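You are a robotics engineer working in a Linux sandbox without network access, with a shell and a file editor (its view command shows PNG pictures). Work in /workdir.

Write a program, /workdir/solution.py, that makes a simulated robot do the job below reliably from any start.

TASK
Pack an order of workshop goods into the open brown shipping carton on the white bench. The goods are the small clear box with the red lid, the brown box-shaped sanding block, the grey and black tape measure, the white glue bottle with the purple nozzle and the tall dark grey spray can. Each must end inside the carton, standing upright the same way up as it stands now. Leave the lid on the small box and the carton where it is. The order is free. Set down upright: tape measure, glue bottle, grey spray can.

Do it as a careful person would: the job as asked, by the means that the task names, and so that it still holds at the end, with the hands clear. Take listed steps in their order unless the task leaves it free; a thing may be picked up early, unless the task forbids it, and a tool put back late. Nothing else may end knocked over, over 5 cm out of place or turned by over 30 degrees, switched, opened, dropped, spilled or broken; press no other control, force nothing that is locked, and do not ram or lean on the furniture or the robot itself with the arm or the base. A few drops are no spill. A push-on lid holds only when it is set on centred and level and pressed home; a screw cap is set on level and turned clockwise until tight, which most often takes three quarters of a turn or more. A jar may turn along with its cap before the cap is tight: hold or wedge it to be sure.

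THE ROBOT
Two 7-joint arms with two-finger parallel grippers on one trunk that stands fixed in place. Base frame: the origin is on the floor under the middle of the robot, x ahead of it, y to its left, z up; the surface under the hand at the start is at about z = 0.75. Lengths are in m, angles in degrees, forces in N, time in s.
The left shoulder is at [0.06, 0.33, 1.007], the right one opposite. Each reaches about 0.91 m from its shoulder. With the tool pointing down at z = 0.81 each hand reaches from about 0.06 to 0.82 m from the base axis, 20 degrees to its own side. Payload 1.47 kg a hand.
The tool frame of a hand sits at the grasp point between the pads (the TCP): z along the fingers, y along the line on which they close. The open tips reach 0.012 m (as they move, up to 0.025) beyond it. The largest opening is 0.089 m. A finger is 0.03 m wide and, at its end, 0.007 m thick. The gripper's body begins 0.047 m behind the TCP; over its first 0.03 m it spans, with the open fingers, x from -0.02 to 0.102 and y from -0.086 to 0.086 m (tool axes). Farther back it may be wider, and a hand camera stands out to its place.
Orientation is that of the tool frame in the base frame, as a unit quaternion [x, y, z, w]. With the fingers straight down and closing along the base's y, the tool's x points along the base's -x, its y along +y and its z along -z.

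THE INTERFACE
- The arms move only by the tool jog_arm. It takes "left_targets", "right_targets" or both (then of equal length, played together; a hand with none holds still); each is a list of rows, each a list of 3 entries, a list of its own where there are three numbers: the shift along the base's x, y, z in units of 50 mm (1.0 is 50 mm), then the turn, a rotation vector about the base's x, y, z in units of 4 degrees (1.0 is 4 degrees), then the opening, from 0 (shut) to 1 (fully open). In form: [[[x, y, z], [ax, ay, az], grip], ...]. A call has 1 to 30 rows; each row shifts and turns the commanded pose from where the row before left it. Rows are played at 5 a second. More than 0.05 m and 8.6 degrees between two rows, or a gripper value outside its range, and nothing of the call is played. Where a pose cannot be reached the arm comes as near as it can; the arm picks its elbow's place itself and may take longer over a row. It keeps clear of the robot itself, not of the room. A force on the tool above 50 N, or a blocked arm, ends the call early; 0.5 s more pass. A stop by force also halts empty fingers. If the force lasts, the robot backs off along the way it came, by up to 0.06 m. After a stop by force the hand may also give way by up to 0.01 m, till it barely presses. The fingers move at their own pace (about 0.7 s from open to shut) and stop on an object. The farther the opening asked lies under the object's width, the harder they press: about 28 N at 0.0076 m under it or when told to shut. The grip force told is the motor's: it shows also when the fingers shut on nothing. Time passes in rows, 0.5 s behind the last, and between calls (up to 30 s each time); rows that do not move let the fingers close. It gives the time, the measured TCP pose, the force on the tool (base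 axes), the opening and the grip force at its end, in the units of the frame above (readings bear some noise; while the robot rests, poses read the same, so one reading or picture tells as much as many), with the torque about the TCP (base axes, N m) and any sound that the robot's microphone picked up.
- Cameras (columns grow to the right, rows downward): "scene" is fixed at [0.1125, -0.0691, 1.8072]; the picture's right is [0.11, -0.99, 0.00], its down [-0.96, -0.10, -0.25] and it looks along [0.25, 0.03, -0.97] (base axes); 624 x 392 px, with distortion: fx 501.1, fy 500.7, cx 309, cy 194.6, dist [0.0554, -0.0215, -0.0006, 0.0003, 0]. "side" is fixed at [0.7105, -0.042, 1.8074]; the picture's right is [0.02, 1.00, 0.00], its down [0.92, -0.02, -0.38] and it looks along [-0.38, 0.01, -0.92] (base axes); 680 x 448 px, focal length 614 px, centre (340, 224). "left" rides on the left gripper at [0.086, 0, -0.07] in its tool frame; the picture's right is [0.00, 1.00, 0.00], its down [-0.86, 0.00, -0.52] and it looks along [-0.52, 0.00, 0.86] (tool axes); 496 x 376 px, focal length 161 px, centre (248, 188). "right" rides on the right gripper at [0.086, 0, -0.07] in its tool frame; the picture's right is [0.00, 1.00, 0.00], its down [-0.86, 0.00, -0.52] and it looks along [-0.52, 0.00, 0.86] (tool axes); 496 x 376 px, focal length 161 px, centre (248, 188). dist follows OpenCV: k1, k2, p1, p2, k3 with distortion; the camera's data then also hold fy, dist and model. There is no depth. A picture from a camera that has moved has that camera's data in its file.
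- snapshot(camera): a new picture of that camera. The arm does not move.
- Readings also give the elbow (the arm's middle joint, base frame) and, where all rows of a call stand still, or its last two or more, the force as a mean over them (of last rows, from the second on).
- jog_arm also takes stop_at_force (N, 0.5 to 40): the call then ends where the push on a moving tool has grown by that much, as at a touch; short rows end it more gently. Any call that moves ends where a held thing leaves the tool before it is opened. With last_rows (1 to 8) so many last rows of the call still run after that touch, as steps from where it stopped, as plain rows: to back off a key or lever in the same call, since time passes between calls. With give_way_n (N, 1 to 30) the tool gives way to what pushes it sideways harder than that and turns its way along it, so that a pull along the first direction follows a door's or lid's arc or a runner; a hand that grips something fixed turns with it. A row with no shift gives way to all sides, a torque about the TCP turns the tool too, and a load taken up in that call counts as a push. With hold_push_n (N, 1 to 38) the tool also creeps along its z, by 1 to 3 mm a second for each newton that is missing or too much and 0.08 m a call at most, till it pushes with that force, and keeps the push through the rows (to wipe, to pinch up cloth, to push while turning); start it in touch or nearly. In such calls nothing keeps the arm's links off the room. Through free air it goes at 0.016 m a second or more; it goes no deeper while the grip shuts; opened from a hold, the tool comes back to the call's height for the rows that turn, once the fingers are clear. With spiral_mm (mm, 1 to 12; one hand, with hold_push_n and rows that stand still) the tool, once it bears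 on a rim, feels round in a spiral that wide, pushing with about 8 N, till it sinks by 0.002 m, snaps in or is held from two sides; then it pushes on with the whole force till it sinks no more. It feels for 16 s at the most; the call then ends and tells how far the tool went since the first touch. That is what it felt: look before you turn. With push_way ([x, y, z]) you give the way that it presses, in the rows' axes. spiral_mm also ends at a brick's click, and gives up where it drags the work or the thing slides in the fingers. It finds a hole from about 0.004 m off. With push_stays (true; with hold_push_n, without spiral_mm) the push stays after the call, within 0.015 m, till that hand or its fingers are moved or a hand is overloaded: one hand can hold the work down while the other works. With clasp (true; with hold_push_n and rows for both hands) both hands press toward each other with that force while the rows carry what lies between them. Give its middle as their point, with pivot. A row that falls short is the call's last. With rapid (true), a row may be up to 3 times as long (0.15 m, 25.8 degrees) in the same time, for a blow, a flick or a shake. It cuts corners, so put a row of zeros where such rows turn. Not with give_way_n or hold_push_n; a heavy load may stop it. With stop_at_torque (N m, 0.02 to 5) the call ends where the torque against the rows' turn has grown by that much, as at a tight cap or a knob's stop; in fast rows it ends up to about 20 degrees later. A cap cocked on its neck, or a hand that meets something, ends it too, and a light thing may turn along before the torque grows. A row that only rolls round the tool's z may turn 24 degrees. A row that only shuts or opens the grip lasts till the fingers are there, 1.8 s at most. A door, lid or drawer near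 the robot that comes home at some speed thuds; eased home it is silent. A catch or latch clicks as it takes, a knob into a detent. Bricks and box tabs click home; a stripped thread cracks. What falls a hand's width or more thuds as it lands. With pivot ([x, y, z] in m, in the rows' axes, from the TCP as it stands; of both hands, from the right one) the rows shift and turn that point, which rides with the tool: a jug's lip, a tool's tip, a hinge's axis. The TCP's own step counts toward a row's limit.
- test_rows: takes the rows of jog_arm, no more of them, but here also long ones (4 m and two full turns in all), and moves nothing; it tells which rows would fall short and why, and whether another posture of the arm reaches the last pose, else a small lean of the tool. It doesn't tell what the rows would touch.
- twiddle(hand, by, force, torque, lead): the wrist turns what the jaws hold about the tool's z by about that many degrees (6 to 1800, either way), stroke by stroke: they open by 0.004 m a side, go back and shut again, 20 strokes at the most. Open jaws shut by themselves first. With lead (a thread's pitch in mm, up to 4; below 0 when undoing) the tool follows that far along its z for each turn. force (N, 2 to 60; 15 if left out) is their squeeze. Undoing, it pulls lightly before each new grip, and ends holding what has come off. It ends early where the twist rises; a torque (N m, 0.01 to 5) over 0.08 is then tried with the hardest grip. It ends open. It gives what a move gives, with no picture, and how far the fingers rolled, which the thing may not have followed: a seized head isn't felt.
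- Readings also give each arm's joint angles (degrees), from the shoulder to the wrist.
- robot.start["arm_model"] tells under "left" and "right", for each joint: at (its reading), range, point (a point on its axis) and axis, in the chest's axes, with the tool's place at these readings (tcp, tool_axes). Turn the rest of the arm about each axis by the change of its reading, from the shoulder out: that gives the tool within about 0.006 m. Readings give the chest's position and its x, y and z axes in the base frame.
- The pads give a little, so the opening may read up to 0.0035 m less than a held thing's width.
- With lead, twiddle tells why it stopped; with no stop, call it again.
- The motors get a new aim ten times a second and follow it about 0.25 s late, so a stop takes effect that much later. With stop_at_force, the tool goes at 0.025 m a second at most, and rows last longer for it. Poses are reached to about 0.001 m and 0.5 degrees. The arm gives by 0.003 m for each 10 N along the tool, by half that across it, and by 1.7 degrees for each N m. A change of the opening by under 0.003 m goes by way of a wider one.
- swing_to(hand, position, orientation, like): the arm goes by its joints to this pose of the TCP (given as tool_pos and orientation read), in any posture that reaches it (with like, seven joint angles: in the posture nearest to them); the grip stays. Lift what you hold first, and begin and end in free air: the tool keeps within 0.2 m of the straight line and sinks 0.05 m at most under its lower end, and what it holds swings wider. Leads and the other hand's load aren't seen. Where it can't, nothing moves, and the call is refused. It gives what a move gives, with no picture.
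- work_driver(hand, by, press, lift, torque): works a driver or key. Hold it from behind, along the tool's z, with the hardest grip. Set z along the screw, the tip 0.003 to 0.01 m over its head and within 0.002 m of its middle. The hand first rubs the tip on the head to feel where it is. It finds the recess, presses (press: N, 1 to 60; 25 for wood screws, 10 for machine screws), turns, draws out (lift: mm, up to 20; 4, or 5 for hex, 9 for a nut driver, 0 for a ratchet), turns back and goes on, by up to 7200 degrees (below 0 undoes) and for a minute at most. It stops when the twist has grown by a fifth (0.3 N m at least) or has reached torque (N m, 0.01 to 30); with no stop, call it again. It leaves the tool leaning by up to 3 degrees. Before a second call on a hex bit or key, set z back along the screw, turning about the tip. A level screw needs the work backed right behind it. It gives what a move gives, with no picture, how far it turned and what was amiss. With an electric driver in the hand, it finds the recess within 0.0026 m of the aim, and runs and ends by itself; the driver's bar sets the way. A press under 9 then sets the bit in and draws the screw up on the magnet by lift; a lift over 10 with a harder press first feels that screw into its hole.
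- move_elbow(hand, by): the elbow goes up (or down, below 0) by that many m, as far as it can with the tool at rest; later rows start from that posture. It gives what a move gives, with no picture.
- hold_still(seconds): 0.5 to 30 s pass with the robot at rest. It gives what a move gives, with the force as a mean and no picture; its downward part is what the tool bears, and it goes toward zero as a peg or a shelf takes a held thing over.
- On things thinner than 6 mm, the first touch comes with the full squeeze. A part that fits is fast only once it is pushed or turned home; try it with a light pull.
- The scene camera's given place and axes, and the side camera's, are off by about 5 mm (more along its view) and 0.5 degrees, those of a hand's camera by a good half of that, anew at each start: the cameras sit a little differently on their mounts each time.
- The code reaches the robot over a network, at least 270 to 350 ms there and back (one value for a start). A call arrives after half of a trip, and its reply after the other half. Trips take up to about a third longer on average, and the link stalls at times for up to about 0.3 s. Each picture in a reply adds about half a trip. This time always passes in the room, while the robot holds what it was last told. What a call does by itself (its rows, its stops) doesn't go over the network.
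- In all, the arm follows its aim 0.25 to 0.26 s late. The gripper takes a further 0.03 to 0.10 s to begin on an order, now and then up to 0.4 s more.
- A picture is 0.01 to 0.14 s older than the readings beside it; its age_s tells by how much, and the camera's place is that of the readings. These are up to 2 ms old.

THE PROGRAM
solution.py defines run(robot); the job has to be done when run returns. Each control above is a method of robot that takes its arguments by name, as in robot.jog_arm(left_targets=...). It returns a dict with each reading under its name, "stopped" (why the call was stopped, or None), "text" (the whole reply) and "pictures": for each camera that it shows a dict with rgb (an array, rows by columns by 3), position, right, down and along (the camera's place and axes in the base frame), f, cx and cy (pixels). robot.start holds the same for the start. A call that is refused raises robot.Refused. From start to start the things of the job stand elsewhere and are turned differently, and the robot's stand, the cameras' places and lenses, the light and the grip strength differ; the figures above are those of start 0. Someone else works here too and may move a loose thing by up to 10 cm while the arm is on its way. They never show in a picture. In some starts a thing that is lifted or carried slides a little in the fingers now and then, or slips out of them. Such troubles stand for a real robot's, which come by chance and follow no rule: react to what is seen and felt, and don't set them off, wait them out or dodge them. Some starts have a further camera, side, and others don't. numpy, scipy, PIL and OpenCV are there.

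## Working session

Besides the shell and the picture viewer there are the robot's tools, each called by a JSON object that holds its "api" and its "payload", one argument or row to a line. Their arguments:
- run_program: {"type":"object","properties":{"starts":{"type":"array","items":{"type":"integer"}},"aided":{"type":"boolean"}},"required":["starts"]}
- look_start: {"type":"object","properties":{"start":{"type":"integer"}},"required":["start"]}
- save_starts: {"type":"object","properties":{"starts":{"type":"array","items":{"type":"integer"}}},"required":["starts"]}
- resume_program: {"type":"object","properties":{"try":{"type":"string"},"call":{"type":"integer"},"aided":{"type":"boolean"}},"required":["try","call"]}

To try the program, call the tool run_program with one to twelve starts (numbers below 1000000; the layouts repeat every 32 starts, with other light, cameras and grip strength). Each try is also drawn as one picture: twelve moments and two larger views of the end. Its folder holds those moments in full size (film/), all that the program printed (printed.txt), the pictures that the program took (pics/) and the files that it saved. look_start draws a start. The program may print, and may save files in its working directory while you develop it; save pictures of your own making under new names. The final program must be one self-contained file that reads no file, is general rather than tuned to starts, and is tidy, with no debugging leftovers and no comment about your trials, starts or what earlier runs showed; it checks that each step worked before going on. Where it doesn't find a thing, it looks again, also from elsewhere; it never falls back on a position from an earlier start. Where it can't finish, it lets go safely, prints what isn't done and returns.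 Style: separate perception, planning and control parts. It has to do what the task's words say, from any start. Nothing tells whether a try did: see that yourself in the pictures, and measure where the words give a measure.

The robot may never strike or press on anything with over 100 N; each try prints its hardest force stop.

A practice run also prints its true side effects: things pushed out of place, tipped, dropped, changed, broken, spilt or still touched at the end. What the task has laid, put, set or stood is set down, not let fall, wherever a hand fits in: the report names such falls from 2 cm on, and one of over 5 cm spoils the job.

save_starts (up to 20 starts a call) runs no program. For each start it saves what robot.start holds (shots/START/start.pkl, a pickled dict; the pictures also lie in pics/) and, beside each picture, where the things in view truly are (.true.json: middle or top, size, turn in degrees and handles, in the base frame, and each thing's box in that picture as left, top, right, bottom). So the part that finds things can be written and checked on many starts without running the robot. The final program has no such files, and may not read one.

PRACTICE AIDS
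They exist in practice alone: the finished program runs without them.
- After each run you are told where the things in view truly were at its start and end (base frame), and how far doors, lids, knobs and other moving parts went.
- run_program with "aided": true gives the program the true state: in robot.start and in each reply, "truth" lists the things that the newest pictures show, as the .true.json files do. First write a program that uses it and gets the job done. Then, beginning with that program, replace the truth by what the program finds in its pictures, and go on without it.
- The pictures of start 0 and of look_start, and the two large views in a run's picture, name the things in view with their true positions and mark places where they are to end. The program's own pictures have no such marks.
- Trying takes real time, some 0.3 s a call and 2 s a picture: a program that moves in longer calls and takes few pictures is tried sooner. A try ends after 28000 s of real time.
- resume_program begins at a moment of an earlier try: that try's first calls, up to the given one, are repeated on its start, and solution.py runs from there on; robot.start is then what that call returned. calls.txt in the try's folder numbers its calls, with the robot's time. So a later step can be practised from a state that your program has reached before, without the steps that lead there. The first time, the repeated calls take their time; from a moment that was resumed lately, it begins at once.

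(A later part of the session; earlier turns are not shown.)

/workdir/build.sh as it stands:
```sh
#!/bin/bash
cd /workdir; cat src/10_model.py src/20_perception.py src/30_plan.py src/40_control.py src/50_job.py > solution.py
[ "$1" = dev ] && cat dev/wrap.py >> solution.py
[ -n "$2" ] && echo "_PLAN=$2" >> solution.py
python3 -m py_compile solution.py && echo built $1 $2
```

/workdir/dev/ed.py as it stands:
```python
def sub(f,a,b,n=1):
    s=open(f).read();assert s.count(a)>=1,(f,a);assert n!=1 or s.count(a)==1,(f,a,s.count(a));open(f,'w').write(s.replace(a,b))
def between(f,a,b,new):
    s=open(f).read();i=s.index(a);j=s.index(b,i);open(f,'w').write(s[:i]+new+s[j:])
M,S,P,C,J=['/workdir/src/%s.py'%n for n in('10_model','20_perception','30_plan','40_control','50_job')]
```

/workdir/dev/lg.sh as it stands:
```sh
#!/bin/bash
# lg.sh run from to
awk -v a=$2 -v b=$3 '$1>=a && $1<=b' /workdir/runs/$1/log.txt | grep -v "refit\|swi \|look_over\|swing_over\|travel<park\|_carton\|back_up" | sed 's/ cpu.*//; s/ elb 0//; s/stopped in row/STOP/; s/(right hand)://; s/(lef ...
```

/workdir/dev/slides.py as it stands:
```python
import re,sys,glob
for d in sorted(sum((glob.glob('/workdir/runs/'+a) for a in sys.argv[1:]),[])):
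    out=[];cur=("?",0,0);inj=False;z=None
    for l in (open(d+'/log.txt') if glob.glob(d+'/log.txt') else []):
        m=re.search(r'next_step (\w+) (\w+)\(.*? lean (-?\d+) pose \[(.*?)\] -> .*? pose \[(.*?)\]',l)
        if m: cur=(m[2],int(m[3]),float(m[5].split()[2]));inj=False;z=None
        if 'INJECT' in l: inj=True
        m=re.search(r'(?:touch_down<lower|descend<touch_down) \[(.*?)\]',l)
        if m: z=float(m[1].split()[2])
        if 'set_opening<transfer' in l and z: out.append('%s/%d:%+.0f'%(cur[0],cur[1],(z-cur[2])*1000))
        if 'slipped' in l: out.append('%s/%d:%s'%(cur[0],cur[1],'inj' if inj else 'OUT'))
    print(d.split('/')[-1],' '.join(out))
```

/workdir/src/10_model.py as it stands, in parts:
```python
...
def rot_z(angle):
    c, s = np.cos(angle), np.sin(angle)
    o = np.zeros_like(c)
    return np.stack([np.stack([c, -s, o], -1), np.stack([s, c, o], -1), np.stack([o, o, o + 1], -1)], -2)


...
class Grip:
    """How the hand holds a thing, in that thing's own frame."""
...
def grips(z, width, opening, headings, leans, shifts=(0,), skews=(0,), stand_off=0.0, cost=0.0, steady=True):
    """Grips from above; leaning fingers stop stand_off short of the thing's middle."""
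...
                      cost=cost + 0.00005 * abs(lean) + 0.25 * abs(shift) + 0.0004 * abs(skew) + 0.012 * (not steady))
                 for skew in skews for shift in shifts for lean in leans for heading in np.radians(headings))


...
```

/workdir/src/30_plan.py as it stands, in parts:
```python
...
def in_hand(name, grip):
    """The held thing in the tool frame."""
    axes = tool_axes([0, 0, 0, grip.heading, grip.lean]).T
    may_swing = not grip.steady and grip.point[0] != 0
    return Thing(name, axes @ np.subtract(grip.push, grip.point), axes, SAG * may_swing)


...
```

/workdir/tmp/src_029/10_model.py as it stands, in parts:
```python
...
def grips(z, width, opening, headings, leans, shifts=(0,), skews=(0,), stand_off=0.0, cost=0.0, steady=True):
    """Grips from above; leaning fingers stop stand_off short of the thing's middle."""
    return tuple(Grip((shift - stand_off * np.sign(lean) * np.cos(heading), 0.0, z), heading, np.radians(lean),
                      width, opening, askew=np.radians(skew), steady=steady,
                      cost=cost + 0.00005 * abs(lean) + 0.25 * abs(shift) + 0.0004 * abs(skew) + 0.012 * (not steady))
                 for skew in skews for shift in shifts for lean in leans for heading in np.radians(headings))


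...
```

```bash
cd /workdir; cat > /tmp/e.py <<'E'
exec(open('/workdir/dev/ed.py').read())
sub(M,'''    return tuple(Grip((shift - stand_off * np.sign(lean) * np.cos(heading), 0.0, z), heading, np.radians(lean),
                      width, opening, askew=np.radians(skew), steady=steady,
''','''    return tuple(Grip(tuple([shift, 0.0, z] - stand_off * np.sign(lean) * rot_z(heading)[:, 0]), heading,
                      np.radians(lean), width, opening, askew=np.radians(skew), steady=steady,
''')
sub(M,'''    may_swing = not grip.steady and grip.point[0] != 0''','''XX''') if False else None
E
python3 /tmp/e.py; grep -n "point\[" src/*.py; grep -n "DROOP\|PAD_GIVE\|0.175" src/*.py | cut -c1-170; (timeout 500 python3 dev/tplan.py 1 8 9 16 17 18 20 > tmp/tp1.txt &  timeout 500 python3 dev/tplan.py 21 22 27 28 30 31 0 > tmp/tp2.txt; wait); cat tmp/tp1.txt tmp/tp2.txt
```

```text
src/30_plan.py:49:    may_swing = not grip.steady and grip.point[0] != 0
src/10_model.py:180:    "glue": Kind("glue bottle", (Prism(0.033, 0.021, 0.016, 0, 0.118), Prism(0.015, 0.015, 0.015, 0.118, 0.175)),
src/10_model.py:183:                  ("purple", loft((0.007, 0.007, 0.007, 0.149), (0.004, 0.004, 0.004, 0.175)))),
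src/10_model.py:190:                grips(0.175, 0.052, 0.085, ALL_ROUND, (0,), cost=-0.005)
src/10_model.py:191:                + grips(0.175, 0.052, 0.085, ALL_ROUND, (15, 30), stand_off=0.006),
src/30_plan.py:15:DROOP = 0.03  # how much lower any lifted thing is taken to hang, so that it clears the carton's rim for certain
src/30_plan.py:211:            lower[..., 2] -= np.clip(columns[..., 2] - columns[:, :1, 2], 0, DROOP)
src/50_job.py:16:PAD_GIVE = 0.0035  # the opening may read this much less than what lies between the pads
src/50_job.py:207:            if not -PAD_GIVE < body.width(hand) - pick.grip.width < 0.006 + 0.03 * abs(pick.grip.askew):
src/50_job.py:272:        return self.body.width(pick.hand) < pick.grip.width - PAD_GIVE
1 box(25,10,0°) block(25,13,0°) [13] tape(25,16,0°) [17] glue(12,15,-1035°) [8>19] can(25,25,30°) 17s
8 box(25,13,0°) block>bench(24,27,15°)!SAG block(25,12,0°) [16] tape(25,15,0°) [15>19] glue(25,19,-1035°) [12>18] can(25,14,15°) 18s
9 box(24,13,0°) block(24,12,0°) [6>15] tape(25,12,30°) [17] glue(25,16,-1035°) [14>19] can(25,20,30°) 17s
16 box(25,16,0°) block(15,9,0°) [7>17] tape(25,12,0°) [10>19] glue(25,26,30°) [8>19] can(25,22,30°) 14s
17 box(25,10,0°) block(25,12,0°) [11>19] tape(25,18,0°) [11>19] glue(25,25,30°) [18] can(25,8,0°) 16s
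18 box(25,23,0°) block(25,7,0°) [13>19] tape(25,13,0°) [10>19] glue(25,16,30°) [12>19] can(25,21,30°) 14s
20 box(25,10,0°) block>bench(12,34,45°) block(25,11,0°) [16>19] tape(16,9,-15°) [17] glue(25,21,-1035°) [16>19] can(25,25,30°) 16s
21 box(25,23,0°) SLIDE block [-0.047  0.009] lean -17 block(17,10,0°) [13>19] tape(25,10,0°) [11>19] glue(25,15,-1035°) [9>19] can(25,21,30°) 20s
22 box(25,16,0°) block(17,10,0°) [11] tape(25,15,0°) [16] glue(25,24,1045°) [11>19] can(25,22,30°) 16s
27 box(25,10,0°) block(25,12,0°) [15>19] tape(25,16,0°) [14] glue(16,18,-1035°) [10>19] can(25,14,15°) 15s
28 box(25,23,0°) block(22,12,0°) [9>19] tape(25,13,0°) [12>18] glue(25,18,-1035°) [12>19] can(25,14,15°) 16s
30 box(25,16,0°) block(25,12,0°) [5] tape(25,17,0°) [14>19] glue(25,20,-1035°) [16>19] can(25,12,0°) 19s
31 box(25,13,0°) block(25,11,0°) [13] tape(25,11,15°) [13>19] glue(25,15,-1035°) [12>19] can(25,19,30°) 17s
0 box(25,10,0°) block(25,16,0°) [14] tape(19,17,0°) [14>19] glue(25,19,1030°) [11>19] can(25,20,0°) 18s
```

```bash
cd /workdir; ./build.sh dev; awk 'length>120{print FILENAME": "FNR}' src/*
```

```text
built dev
```

{"api": "run_program", "payload": {
  "starts": [59,60,62,65,81,82,95],
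  "aided": true
}}

```text
start 59: the program ran to its end; ended at 541 s after 183 calls; force stops 0; side effects: none; picture: runs/030_start59/film.png
truly, at the start (base frame, m): peg box middle [0.35, -0.34, 0.78], turned -90.0 degrees; carton top [0.73, -0.212, 0.756], turned -85.0 degrees; sanding block middle [0.386, -0.157, 0.765], turned -49.0 degrees; tape measure middle [0.42, 0.053, 0.783], turned -167.0 degrees; glue bottle middle [0.493, 0.322, 0.837], turned -145.0 degrees; grey primer can middle [0.369, 0.185, 0.857], turned 132.0 degrees; lid middle [0.35, -0.34, 0.809], turned -90.0 degrees; measuring jug middle [0.685, 0.24, 0.822], turned -30.0 degrees; latex dish middle [0.7, 0.065, 0.775], turned -90.0 degrees; open cardboard box middle [0.727, -0.214, 0.86], turned -85.0 degrees; tiny coir wisp middle [0.266, -0.448, 0.754]
truly, at the end (base frame, m): peg box middle [0.777, -0.262, 0.786], turned -70.0 degrees; sanding block middle [0.692, -0.129, 0.771], turned -115.0 degrees; tape measure middle [0.679, -0.284, 0.789], turned -160.0 degrees; glue bottle middle [0.789, -0.125, 0.843], turned -117.0 degrees; grey primer can middle [0.668, -0.219, 0.863], turned 122.0 degrees; narrow coir offcut middle [0.305, -0.682, 0.753], its own corners [[0.263, -0.677, 0.753], [0.275, -0.709, 0.753], [0.343, -0.685, 0.753], [0.339, -0.658, 0.753]], 100% lying open; pointed coir offcut middle [0.267, -0.682, 0.751], its own corners [[0.189, -0.684, 0.751], [0.189, -0.69, 0.751], [0.347, -0.683, 0.751], [0.342, -0.654, 0.751]], 100% lying open; pale coir ply middle [0.415, -0.529, 0.752], its own corners [[0.246, -0.465, 0.752], [0.249, -0.564, 0.752], [0.582, -0.626, 0.752], [0.587, -0.443, 0.752]], 100% lying open; tiny coir wisp middle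 [0.266, -0.448, 0.754]; long coir sheet middle [0.425, -0.529, 0.751], its own corners [[0.226, -0.464, 0.751], [0.228, -0.564, 0.751], [0.622, -0.626, 0.751], [0.629, -0.446, 0.751]], 100% lying open; coir fluff middle [0.237, -0.783, 0.758]; shaggy coir mat middle [0.367, -0.768, 0.751], its own corners [[0.171, -0.732, 0.748], [0.178, -0.805, 0.749], [0.558, -0.811, 0.752], [0.563, -0.726, 0.752]], 100% lying open
280 Looking again: the glue bottle slipped out of the fingers.
541 All goods stand in the carton.

start 60: the program ran to its end; ended at 479 s after 166 calls; force stops 0; side effects: none; picture: runs/030_start60/film.png
truly, at the start (base frame, m): peg box middle [0.35, -0.34, 0.78], turned -90.0 degrees; carton top [0.741, -0.213, 0.756], turned -87.0 degrees; sanding block middle [0.484, -0.197, 0.765], turned 85.0 degrees; tape measure middle [0.352, -0.071, 0.783], turned -4.0 degrees; glue bottle middle [0.385, 0.192, 0.837], turned 100.0 degrees; grey primer can middle [0.516, 0.042, 0.857], turned -69.0 degrees; lid middle [0.35, -0.34, 0.809], turned -90.0 degrees; open cardboard box middle [0.738, -0.215, 0.86], turned -87.0 degrees; long coir sheet middle [0.425, -0.529, 0.751], its own corners [[0.226, -0.464, 0.751], [0.228, -0.564, 0.751], [0.622, -0.626, 0.751], [0.629, -0.446, 0.751]], 100% lying open; pale coir ply middle [0.415, -0.529, 0.752], its own corners [[0.246, -0.465, 0.752], [0.249, -0.564, 0.752], [0.582, -0.626, 0.752], [0.587, -0.443, 0.752]], 100% lying open; tiny coir wisp middle [0.266, -0.448, 0.754]; measuring jug middle [0.685, 0.24, 0.822], turned -30.0 degrees; latex dish middle [0.7, 0.065, 0.775], turned -90.0 degrees
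truly, at the end (base frame, m): peg box middle [0.777, -0.172, 0.786], turned -102.0 degrees; sanding block middle [0.708, -0.305, 0.771], turned 63.0 degrees; tape measure middle [0.681, -0.148, 0.789], turned -28.0 degrees; glue bottle middle [0.802, -0.306, 0.843], turned -26.0 degrees; grey primer can middle [0.678, -0.215, 0.863], turned -61.0 degrees; narrow coir offcut middle [0.305, -0.682, 0.753], its own corners [[0.263, -0.677, 0.753], [0.275, -0.709, 0.753], [0.343, -0.685, 0.753], [0.339, -0.658, 0.753]], 100% lying open; pointed coir offcut middle [0.267, -0.682, 0.751], its own corners [[0.189, -0.684, 0.751], [0.189, -0.69, 0.751], [0.347, -0.683, 0.751], [0.342, -0.654, 0.751]], 100% lying open; tiny coir wisp middle [0.266, -0.448, 0.754]; pale coir ply middle [0.415, -0.529, 0.752], its own corners [[0.246, -0.465, 0.752], [0.249, -0.564, 0.752], [0.582, -0.626, 0.752], [0.587, -0.443, 0.752]], 100% lying open; long coir sheet middle [0.425, -0.529, 0.751], its own corners [[0.226, -0.464, 0.751], [0.228, -0.564, 0.751], [0.622, -0.626, 0.751], [0.629, -0.446, 0.751]], 100% lying open; coir fluff middle [0.237, -0.783, 0.758]; shaggy coir mat middle [0.367, -0.768, 0.751], its own corners [[0.171, -0.732, 0.748], [0.178, -0.805, 0.749], [0.558, -0.811, 0.752], [0.563, -0.726, 0.752]], 100% lying open
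211 Looking again: the tape measure slipped out of the fingers.
479 All goods stand in the carton.

start 62: the program ran to its end; ended at 646 s after 219 calls; force stops 0; side effects: none; picture: runs/030_start62/film.png
truly, at the start (base frame, m): peg box middle [0.35, -0.29, 0.78], turned -90.0 degrees; carton top [0.686, -0.166, 0.756], turned 75.0 degrees; sanding block middle [0.359, -0.129, 0.765], turned 19.0 degrees; tape measure middle [0.318, 0.002, 0.783], turned 64.0 degrees; glue bottle middle [0.495, 0.205, 0.837], turned 175.0 degrees; grey primer can middle [0.425, 0.05, 0.857], turned -21.0 degrees; lid middle [0.35, -0.29, 0.809], turned -90.0 degrees; latex dish middle [0.7, 0.115, 0.775], turned -90.0 degrees; measuring jug middle [0.685, 0.29, 0.822], turned -30.0 degrees; open cardboard box middle [0.689, -0.165, 0.86], turned 75.0 degrees; tiny coir wisp middle [0.266, -0.398, 0.754]; pale coir ply middle [0.415, -0.479, 0.752], its own corners [[0.246, -0.415, 0.752], [0.249, -0.514, 0.752], [0.582, -0.576, 0.752], [0.587, -0.393, 0.752]], 100% lying open; long coir sheet middle [0.425, -0.479, 0.751], its own corners [[0.226, -0.414, 0.751], [0.228, -0.514, 0.751], [0.622, -0.576, 0.751], [0.629, -0.396, 0.751]], 100% lying open
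truly, at the end (base frame, m): peg box middle [0.745, -0.12, 0.786], turned -120.0 degrees; carton top [0.687, -0.166, 0.756], turned 75.0 degrees; sanding block middle [0.683, -0.261, 0.771], turned 60.0 degrees; tape measure middle [0.62, -0.204, 0.789], turned -15.0 degrees; glue bottle middle [0.656, -0.062, 0.843], turned 112.0 degrees; grey primer can middle [0.609, -0.26, 0.863], turned -36.0 degrees; narrow coir offcut middle [0.305, -0.632, 0.753], its own corners [[0.263, -0.627, 0.753], [0.275, -0.659, 0.753], [0.343, -0.635, 0.753], [0.339, -0.608, 0.753]], 100% lying open; pointed coir offcut middle [0.267, -0.632, 0.751], its own corners [[0.189, -0.634, 0.751], [0.189, -0.64, 0.751], [0.347, -0.633, 0.751], [0.342, -0.604, 0.751]], 100% lying open; coir fluff middle [0.237, -0.733, 0.758]; shaggy coir mat middle [0.367, -0.718, 0.751], its own corners [[0.171, -0.682, 0.748], [0.178, -0.755, 0.749], [0.558, -0.761, 0.752], [0.563, -0.676, 0.752]], 100% lying open; pale coir ply middle [0.415, -0.479, 0.752], its own corners [[0.246, -0.415, 0.752], [0.249, -0.514, 0.752], [0.582, -0.576, 0.752], [0.587, -0.393, 0.752]], 100% lying open; long coir sheet middle [0.425, -0.479, 0.751], its own corners [[0.226, -0.414, 0.751], [0.228, -0.514, 0.751], [0.622, -0.576, 0.751], [0.629, -0.396, 0.751]], 100% lying open; tiny coir wisp middle [0.266, -0.398, 0.754]
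317 Looking again: the glue bottle slipped out of the fingers.
526 Looking again: the glue bottle is not seen standing where it was put.
646 All goods stand in the carton.

start 65: the program ran to its end; ended at 1031 s after 406 calls; force stops 0; side effects: glue tipped; picture: runs/030_start65/film.png
truly, at the start (base frame, m): peg box middle [0.35, -0.29, 0.78], turned -90.0 degrees; carton top [0.62, -0.101, 0.756], turned -90.0 degrees; sanding block middle [0.379, -0.134, 0.765], turned -29.0 degrees; tape measure middle [0.405, 0.143, 0.783], turned -102.0 degrees; glue bottle middle [0.433, 0.255, 0.837], turned -175.0 degrees; grey primer can middle [0.35, 0.356, 0.857], turned -16.0 degrees; open cardboard box middle [0.617, -0.104, 0.86], turned -90.0 degrees; lid middle [0.35, -0.29, 0.809], turned -90.0 degrees; measuring jug middle [0.685, 0.29, 0.822], turned -30.0 degrees; latex dish middle [0.7, 0.116, 0.775], turned -90.0 degrees; tiny coir wisp middle [0.266, -0.398, 0.754]
truly, at the end (base frame, m): peg box middle [0.664, -0.04, 0.786], turned -105.0 degrees; carton top [0.62, -0.103, 0.756], turned -90.0 degrees; sanding block middle [0.631, -0.192, 0.771], turned -105.0 degrees; tape measure middle [0.563, -0.02, 0.789], turned -30.0 degrees; glue bottle middle [0.468, 0.117, 0.827], turned -165.0 degrees; grey primer can middle [0.704, -0.182, 0.863], turned -81.0 degrees; narrow coir offcut middle [0.305, -0.632, 0.753], its own corners [[0.263, -0.627, 0.753], [0.275, -0.659, 0.753], [0.343, -0.635, 0.753], [0.339, -0.608, 0.753]], 100% lying open; pointed coir offcut middle [0.267, -0.632, 0.751], its own corners [[0.189, -0.634, 0.751], [0.189, -0.64, 0.751], [0.347, -0.633, 0.751], [0.342, -0.604, 0.751]], 100%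 lying open; coir fluff middle [0.237, -0.733, 0.758]; shaggy coir mat middle [0.367, -0.718, 0.751], its own corners [[0.171, -0.682, 0.748], [0.178, -0.755, 0.749], [0.558, -0.761, 0.752], [0.563, -0.676, 0.752]], 100% lying open; pale coir ply middle [0.415, -0.479, 0.752], its own corners [[0.246, -0.415, 0.752], [0.249, -0.514, 0.752], [0.582, -0.576, 0.752], [0.587, -0.393, 0.752]], 100% lying open; long coir sheet middle [0.425, -0.479, 0.751], its own corners [[0.226, -0.414, 0.751], [0.228, -0.514, 0.751], [0.622, -0.576, 0.751], [0.629, -0.396, 0.751]], 100% lying open; tiny coir wisp middle [0.266, -0.398, 0.754]
150 Looking again: the hand was stopped on its way to the sanding block.
159 Looking again: the sanding block is at another place now.
303 Looking again: the glue bottle slipped out of the fingers.
354 Looking again: the glue bottle is not where it was seen.
390 Looking again: the glue bottle is at another place now.
404 Looking again: the glue bottle is at another place now.
541 Looking again: the glue bottle is at another place now.
556 Looking again: the glue bottle is not where it was seen.
598 Looking again: the glue bottle is at another place now.
677 Looking again: the glue bottle is at another place now.
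692 Looking again: the glue bottle is not where it was seen.
733 Looking again: the glue bottle is at another place now.
749 Looking again: the glue bottle is not where it was seen.
789 Looking again: the glue bottle is at another place now.
867 Looking again: the glue bottle is at another place now.
882 Looking again: the glue bottle is not where it was seen.
922 Looking again: the glue bottle is at another place now.
1001 Looking again: the glue bottle is at another place now.
1030 Not set upright in the carton: glue bottle.

start 81: the program ran to its end; ended at 382 s after 123 calls; force stops 0; side effects: none; picture: runs/030_start81/film.png
truly, at the start (base frame, m): peg box middle [0.35, -0.34, 0.78], turned -90.0 degrees; carton top [0.719, -0.228, 0.756], turned 158.0 degrees; sanding block middle [0.409, -0.181, 0.765], turned 106.0 degrees; tape measure middle [0.373, -0.069, 0.783], turned 145.0 degrees; glue bottle middle [0.466, 0.357, 0.837], turned -58.0 degrees; grey primer can middle [0.455, 0.113, 0.857], turned 40.0 degrees; lid middle [0.35, -0.34, 0.809], turned -90.0 degrees; open cardboard box middle [0.718, -0.225, 0.86], turned 158.0 degrees; tiny coir wisp middle [0.266, -0.448, 0.754]; pale coir ply middle [0.415, -0.529, 0.752], its own corners [[0.246, -0.465, 0.752], [0.249, -0.564, 0.752], [0.582, -0.626, 0.752], [0.587, -0.443, 0.752]], 100% lying open; long coir sheet middle [0.425, -0.529, 0.751], its own corners [[0.226, -0.464, 0.751], [0.228, -0.564, 0.751], [0.622, -0.626, 0.751], [0.629, -0.446, 0.751]], 100% lying open; measuring jug middle [0.685, 0.24, 0.822], turned -30.0 degrees; latex dish middle [0.7, 0.065, 0.775], turned -90.0 degrees
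truly, at the end (base frame, m): peg box middle [0.758, -0.299, 0.786], turned 143.0 degrees; carton top [0.719, -0.228, 0.756], turned 158.0 degrees; sanding block middle [0.624, -0.223, 0.771], turned 144.0 degrees; tape measure middle [0.678, -0.151, 0.789], turned 83.0 degrees; glue bottle middle [0.815, -0.208, 0.843], turned -58.0 degrees; grey primer can middle [0.744, -0.169, 0.863], turned 33.0 degrees; narrow coir offcut middle [0.305, -0.682, 0.753], its own corners [[0.263, -0.677, 0.753], [0.275, -0.709, 0.753], [0.343, -0.685, 0.753], [0.339, -0.658, 0.753]], 100% lying open; pointed coir offcut middle [0.267, -0.682, 0.751], its own corners [[0.189, -0.684, 0.751], [0.189, -0.69, 0.751], [0.347, -0.683, 0.751], [0.342, -0.654, 0.751]], 100% lying open; pale coir ply middle [0.415, -0.529, 0.752], its own corners [[0.246, -0.465, 0.752], [0.249, -0.564, 0.752], [0.582, -0.626, 0.752], [0.587, -0.443, 0.752]], 100% lying open; tiny coir wisp middle [0.266, -0.448, 0.754]; long coir sheet middle [0.425, -0.529, 0.751], its own corners [[0.226, -0.464, 0.751], [0.228, -0.564, 0.751], [0.622, -0.626, 0.751], [0.629, -0.446, 0.751]], 100% lying open; coir fluff middle [0.237, -0.783, 0.758]; shaggy coir mat middle [0.367, -0.768, 0.751], its own corners [[0.171, -0.732, 0.748], [0.178, -0.805, 0.749], [0.558, -0.811, 0.752], [0.563, -0.726, 0.752]], 100% lying open
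382 All goods stand in the carton.

start 82: the program ran to its end; ended at 450 s after 148 calls; force stops 0; side effects: none; picture: runs/030_start82/film.png
truly, at the start (base frame, m): peg box middle [0.35, -0.34, 0.78], turned -90.0 degrees; carton top [0.696, -0.222, 0.756], turned 179.0 degrees; sanding block middle [0.395, -0.179, 0.765], turned -136.0 degrees; tape measure middle [0.391, 0.065, 0.783], turned 135.0 degrees; glue bottle middle [0.536, 0.237, 0.837], turned -70.0 degrees; grey primer can middle [0.394, 0.348, 0.857], turned 168.0 degrees; lid middle [0.35, -0.34, 0.809], turned -90.0 degrees; open cardboard box middle [0.694, -0.219, 0.86], turned 179.0 degrees; measuring jug middle [0.685, 0.24, 0.822], turned -30.0 degrees; latex dish middle [0.7, 0.065, 0.775], turned -90.0 degrees; tiny coir wisp middle [0.266, -0.448, 0.754]
truly, at the end (base frame, m): peg box middle [0.76, -0.275, 0.786], turned 164.0 degrees; carton top [0.696, -0.222, 0.756], turned 179.0 degrees; sanding block middle [0.623, -0.184, 0.771], turned -46.0 degrees; tape measure middle [0.598, -0.27, 0.789], turned 44.0 degrees; glue bottle middle [0.797, -0.181, 0.843], turned -146.0 degrees; grey primer can middle [0.712, -0.161, 0.863], turned 167.0 degrees; narrow coir offcut middle [0.305, -0.682, 0.753], its own corners [[0.263, -0.677, 0.753], [0.275, -0.709, 0.753], [0.343, -0.685, 0.753], [0.339, -0.658, 0.753]], 100% lying open; pointed coir offcut middle [0.267, -0.682, 0.751], its own corners [[0.189, -0.684, 0.751], [0.189, -0.69, 0.751], [0.347, -0.683, 0.751], [0.342, -0.654, 0.751]], 100% lying open; pale coir ply middle [0.415, -0.529, 0.752], its own corners [[0.246, -0.465, 0.752], [0.249, -0.564, 0.752], [0.582, -0.626, 0.752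], [0.587, -0.443, 0.752]], 100% lying open; tiny coir wisp middle [0.266, -0.448, 0.754]; long coir sheet middle [0.425, -0.529, 0.751], its own corners [[0.226, -0.464, 0.751], [0.228, -0.564, 0.751], [0.622, -0.626, 0.751], [0.629, -0.446, 0.751]], 100% lying open; coir fluff middle [0.237, -0.783, 0.758]; shaggy coir mat middle [0.367, -0.768, 0.751], its own corners [[0.171, -0.732, 0.748], [0.178, -0.805, 0.749], [0.558, -0.811, 0.752], [0.563, -0.726, 0.752]], 100% lying open
290 Looking again: the glue bottle slipped out of the fingers.
450 All goods stand in the carton.

start 95: the program ran to its end; ended at 406 s after 125 calls; force stops 0; side effects: none; picture: runs/030_start95/film.png
truly, at the start (base frame, m): peg box middle [0.35, -0.34, 0.78], turned -90.0 degrees; carton top [0.678, -0.212, 0.756], turned 12.0 degrees; sanding block middle [0.384, -0.009, 0.765], turned -11.0 degrees; tape measure middle [0.396, 0.157, 0.783], turned 63.0 degrees; glue bottle middle [0.51, 0.135, 0.837], turned 169.0 degrees; grey primer can middle [0.462, 0.346, 0.857], turned -86.0 degrees; lid middle [0.35, -0.34, 0.809], turned -90.0 degrees; measuring jug middle [0.685, 0.24, 0.822], turned -30.0 degrees; open cardboard box middle [0.681, -0.214, 0.86], turned 12.0 degrees; latex dish middle [0.7, 0.065, 0.775], turned -90.0 degrees; tiny coir wisp middle [0.266, -0.448, 0.754]
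truly, at the end (base frame, m): peg box middle [0.751, -0.249, 0.786], turned -3.0 degrees; carton top [0.678, -0.212, 0.756], turned 12.0 degrees; sanding block middle [0.598, -0.192, 0.771], turned -33.0 degrees; tape measure middle [0.611, -0.29, 0.789], turned -137.0 degrees; glue bottle middle [0.767, -0.137, 0.843], turned -151.0 degrees; grey primer can middle [0.68, -0.148, 0.863], turned -89.0 degrees; narrow coir offcut middle [0.305, -0.682, 0.753], its own corners [[0.263, -0.677, 0.753], [0.275, -0.709, 0.753], [0.343, -0.685, 0.753], [0.339, -0.658, 0.753]], 100% lying open; pointed coir offcut middle [0.267, -0.682, 0.751], its own corners [[0.189, -0.684, 0.751], [0.189, -0.69, 0.751], [0.347, -0.683, 0.751], [0.342, -0.654, 0.751]], 100% lying open; pale coir ply middle [0.415, -0.529, 0.752], its own corners [[0.246, -0.465, 0.752], [0.249, -0.564, 0.752], [0.582, -0.626, 0.752], [0.587, -0.443, 0.752]], 100% lying open; tiny coir wisp middle [0.266, -0.448, 0.754]; long coir sheet middle [0.425, -0.529, 0.751], its own corners [[0.226, -0.464, 0.751], [0.228, -0.564, 0.751], [0.622, -0.626, 0.751], [0.629, -0.446, 0.751]], 100% lying open; coir fluff middle [0.237, -0.783, 0.758]; shaggy coir mat middle [0.367, -0.768, 0.751], its own corners [[0.171, -0.732, 0.748], [0.178, -0.805, 0.749], [0.558, -0.811, 0.752], [0.563, -0.726, 0.752]], 100% lying open
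406 All goods stand in the carton.
```

```bash
cd /workdir; python3 dev/slides.py '030*'; dev/lg.sh 030_start65 262 410 180; ls runs/030_start65/film | head -20
```

```text
030_start59 box/0:-1 block/0:+9 tape/0:+4 glue/-35:OUT can/15:+6 glue/90:+0 glue/-35:+2
030_start60 box/0:+1 block/0:+0 tape/0:OUT tape/0:-1 glue/30:+8 can/15:+7
030_start62 box/0:+0 block/0:+11 tape/0:+4 glue/45:+49 glue/-35:OUT can/0:+1 glue/90:+3 glue/-35:+3
030_start65 box/0:+0 block/0:+0 tape/0:+0 glue/-35:OUT can/15:+1
030_start81 box/0:+1 block/0:+1 tape/0:-1 glue/30:+0 can/30:+0
030_start82 box/0:+0 block/0:+10 tape/30:+1 glue/30:OUT glue/-35:+0 can/30:+1
030_start95 box/0:+1 block/0:-1 tape/15:+0 glue/-35:+1 can/30:+1
263 jog r set_opening<transfer [ 0.574 -0.025 0.804] [-30. -0.] w 0.0463 F [-0.1, 1.1, -1.0] 
264 jog r rise<transfer [ 0.575 -0.025 1.065] [-30. 0.] w 0.0463 F [0.1, 0.4, 0.2] 
268 pic 23 right transfer<take<pack
268 next_step right glue(0.432,0.256,21)[e -1,1,16] room 19 lean -35 pose [ 0.421 0.252 0.85 -2.767 -0.611] -> right glue(0.554,-0.214,-120)[e 121,-469,55] room 10 lean -35 pose [ 
276 jog r travel<hover [0.422 0.251 1.115] [-159. -35.] w 0.0796 F [-0.4, -0.3, 0.1] 
278 pic 24 right hover<close_on<transfer
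278 nearby glue(0.431,0.256,12)[e -2,1,7] q0.54 c0.6
278 jog r reach_down<home_in [0.418 0.255 0.928] [-168. -35.] w 0.0796 F [0.5, 0.7, 0.2] elb 1 
288 pic 25 right home_in<close_on<transfer
288 nearby glue(0.428,0.255,20)[e -5,-0,15] q0.49 c0.8
288 jog r reach_down<close_on [0.416 0.251 0.85 ] [-159. -35.] w 0.0796 F [0.6, 0.1, 0.0] elb 1 
294 pic 26 right close_on<transfer<take
294 has_moved False glue(0.428,0.255,20)[e -5,-0,15] q0.15 c0.8
294 jog r set_opening<close_on [0.416 0.25 0.85 ] [-159. -35.] w 0.0443 F [-0.2, -0.1, -0.1] elb 1 
296 dip 0.21
296 dip 0.21
296 jog r rise<lift [0.418 0.252 0.907] [-160. -35.] w 0.0443 F [0.6, -0.2, -2.6] 
298 jog r travel<lift [0.438 0.175 0.903] [-159. -35.] w 0.0443 F [-0.8, 0.5, -2.9] 
300 jog r rise<lift [0.437 0.177 1.113] [-160. -35.] w 0.0 F [0.2, -0.2, -0.2] STOP 10 the held thing left the tool; the comm
303 PRINT Looking again: the glue bottle slipped out of the fingers.
323 nearby box(0.664,-0.040,73)[e 0,-1,-2] q0.63 c3.2
323 nearby block(0.628,-0.187,-106)[e -3,5,-1] q0.54 c3.5
323 nearby tape(0.565,-0.018,148)[e 2,2,-2] q0.60 c3.0
323 find glue(0.477,0.086,120)[e 9,-31,-75 tilt41] q0.34 c1.2
323 nearby can(0.350,0.358,0)[e -0,2,0] q0.71 c2.6
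323 next_step right glue(0.477,0.086,120)[e 9,-31,-75 tilt41] room 10 lean -35 pose [ 0.471 0.097 0.85 2.1 -0.611] -> right glue(0.555,-0.216,60)[e 87,-333,45 tilt41] room 10 lean 
338 jog r travel<hover [0.458 0.072 1.115] [120. -35.] w 0.0796 F [-0.6, -0.9, 0.1] 
339 pic 31 right hover<close_on<transfer
339 nearby glue(0.467,0.094,120)[e -1,-23,-75 tilt41] q0.33 c0.4
339 jog r reach_down<home_in [0.461 0.105 0.928] [120. -35.] w 0.0796 F [0.3, -0.2, -0.3] 
350 pic 32 right home_in<close_on<transfer
350 nearby glue(0.464,0.112,136)[e -4,-5,-59 tilt41] q0.26 c0.8
350 jog r rise<close_on [0.457 0.074 1.115] [120. -35.] w 0.0796 F [0.6, 0.9, -0.3] 
354 PRINT Looking again: the glue bottle is not where it was seen.
373 nearby box(0.662,-0.040,76)[e -2,-1,1] q0.61 c3.6
373 nearby block(0.628,-0.186,-106)[e -3,6,-1] q0.57 c3.9
373 nearby tape(0.565,-0.018,152)[e 2,2,2] q0.59 c3.2
373 find glue(0.470,0.119,43)[e 2,2,28 tilt41] q0.26 c1.7
373 nearby can(0.350,0.358,0)[e 0,2,0] q0.78 c2.5
373 next_step right glue(0.470,0.119,43)[e 2,2,28 tilt41] room 19 lean 15 pose [ 0.47 0.119 0.904 -1.612 0.262] -> right glue(0.554,-0.167,-75)[e 86,-284,-90 tilt41] room 20 lean 1
388 jog r travel<hover [0.406 0.036 1.171] [-92. 15.] w 0.0636 F [0.3, -0.4, -0.5] 
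390 pic 37 right hover<close_on<transfer
390 nearby glue(0.499,0.116,41,lying)[e 31,-1,26 tilt41] q0.31 c0.4
390 PRINT Looking again: the glue bottle is at another place now.
390 next_step SLIDE left glue(0.499,0.116,41,lying)[e 31,-1,26 tilt41] [ 0.478 0.133 0.82 1.178 -0.3 ] [ 0.469 0.177 0.82 1.178 -0.3 ]
402 jog l travel<hover [0.478 0.132 1.04 ] [ 67. -17.] w 0.0197 F [0.2, -0.3, 0.1] 
404 pic 38 left hover<slide<take
404 nearby glue(0.506,-0.038,-129,lying)[e 38,-155,36 tilt41] q0.34 c0.2
404 PRINT Looking again: the glue bottle is at another place now.
404 next_step right can(0.348,0.361,0)[e -2,5,0] room 25 lean 15 pose [0.345 0.356 0.925 1.047 0.262] -> right can(0.705,-0.179,-90)[e 355,-535,0] room 11 lean 15 pose [ 0.699 -0.1
00_0s.png
01_24s.png
02_88s.png
03_120s.png
04_176s.png
05_233s.png
06_337s.png
07_431s.png
08_602s.png
09_749s.png
10_975s.png
11_1031s.png
```

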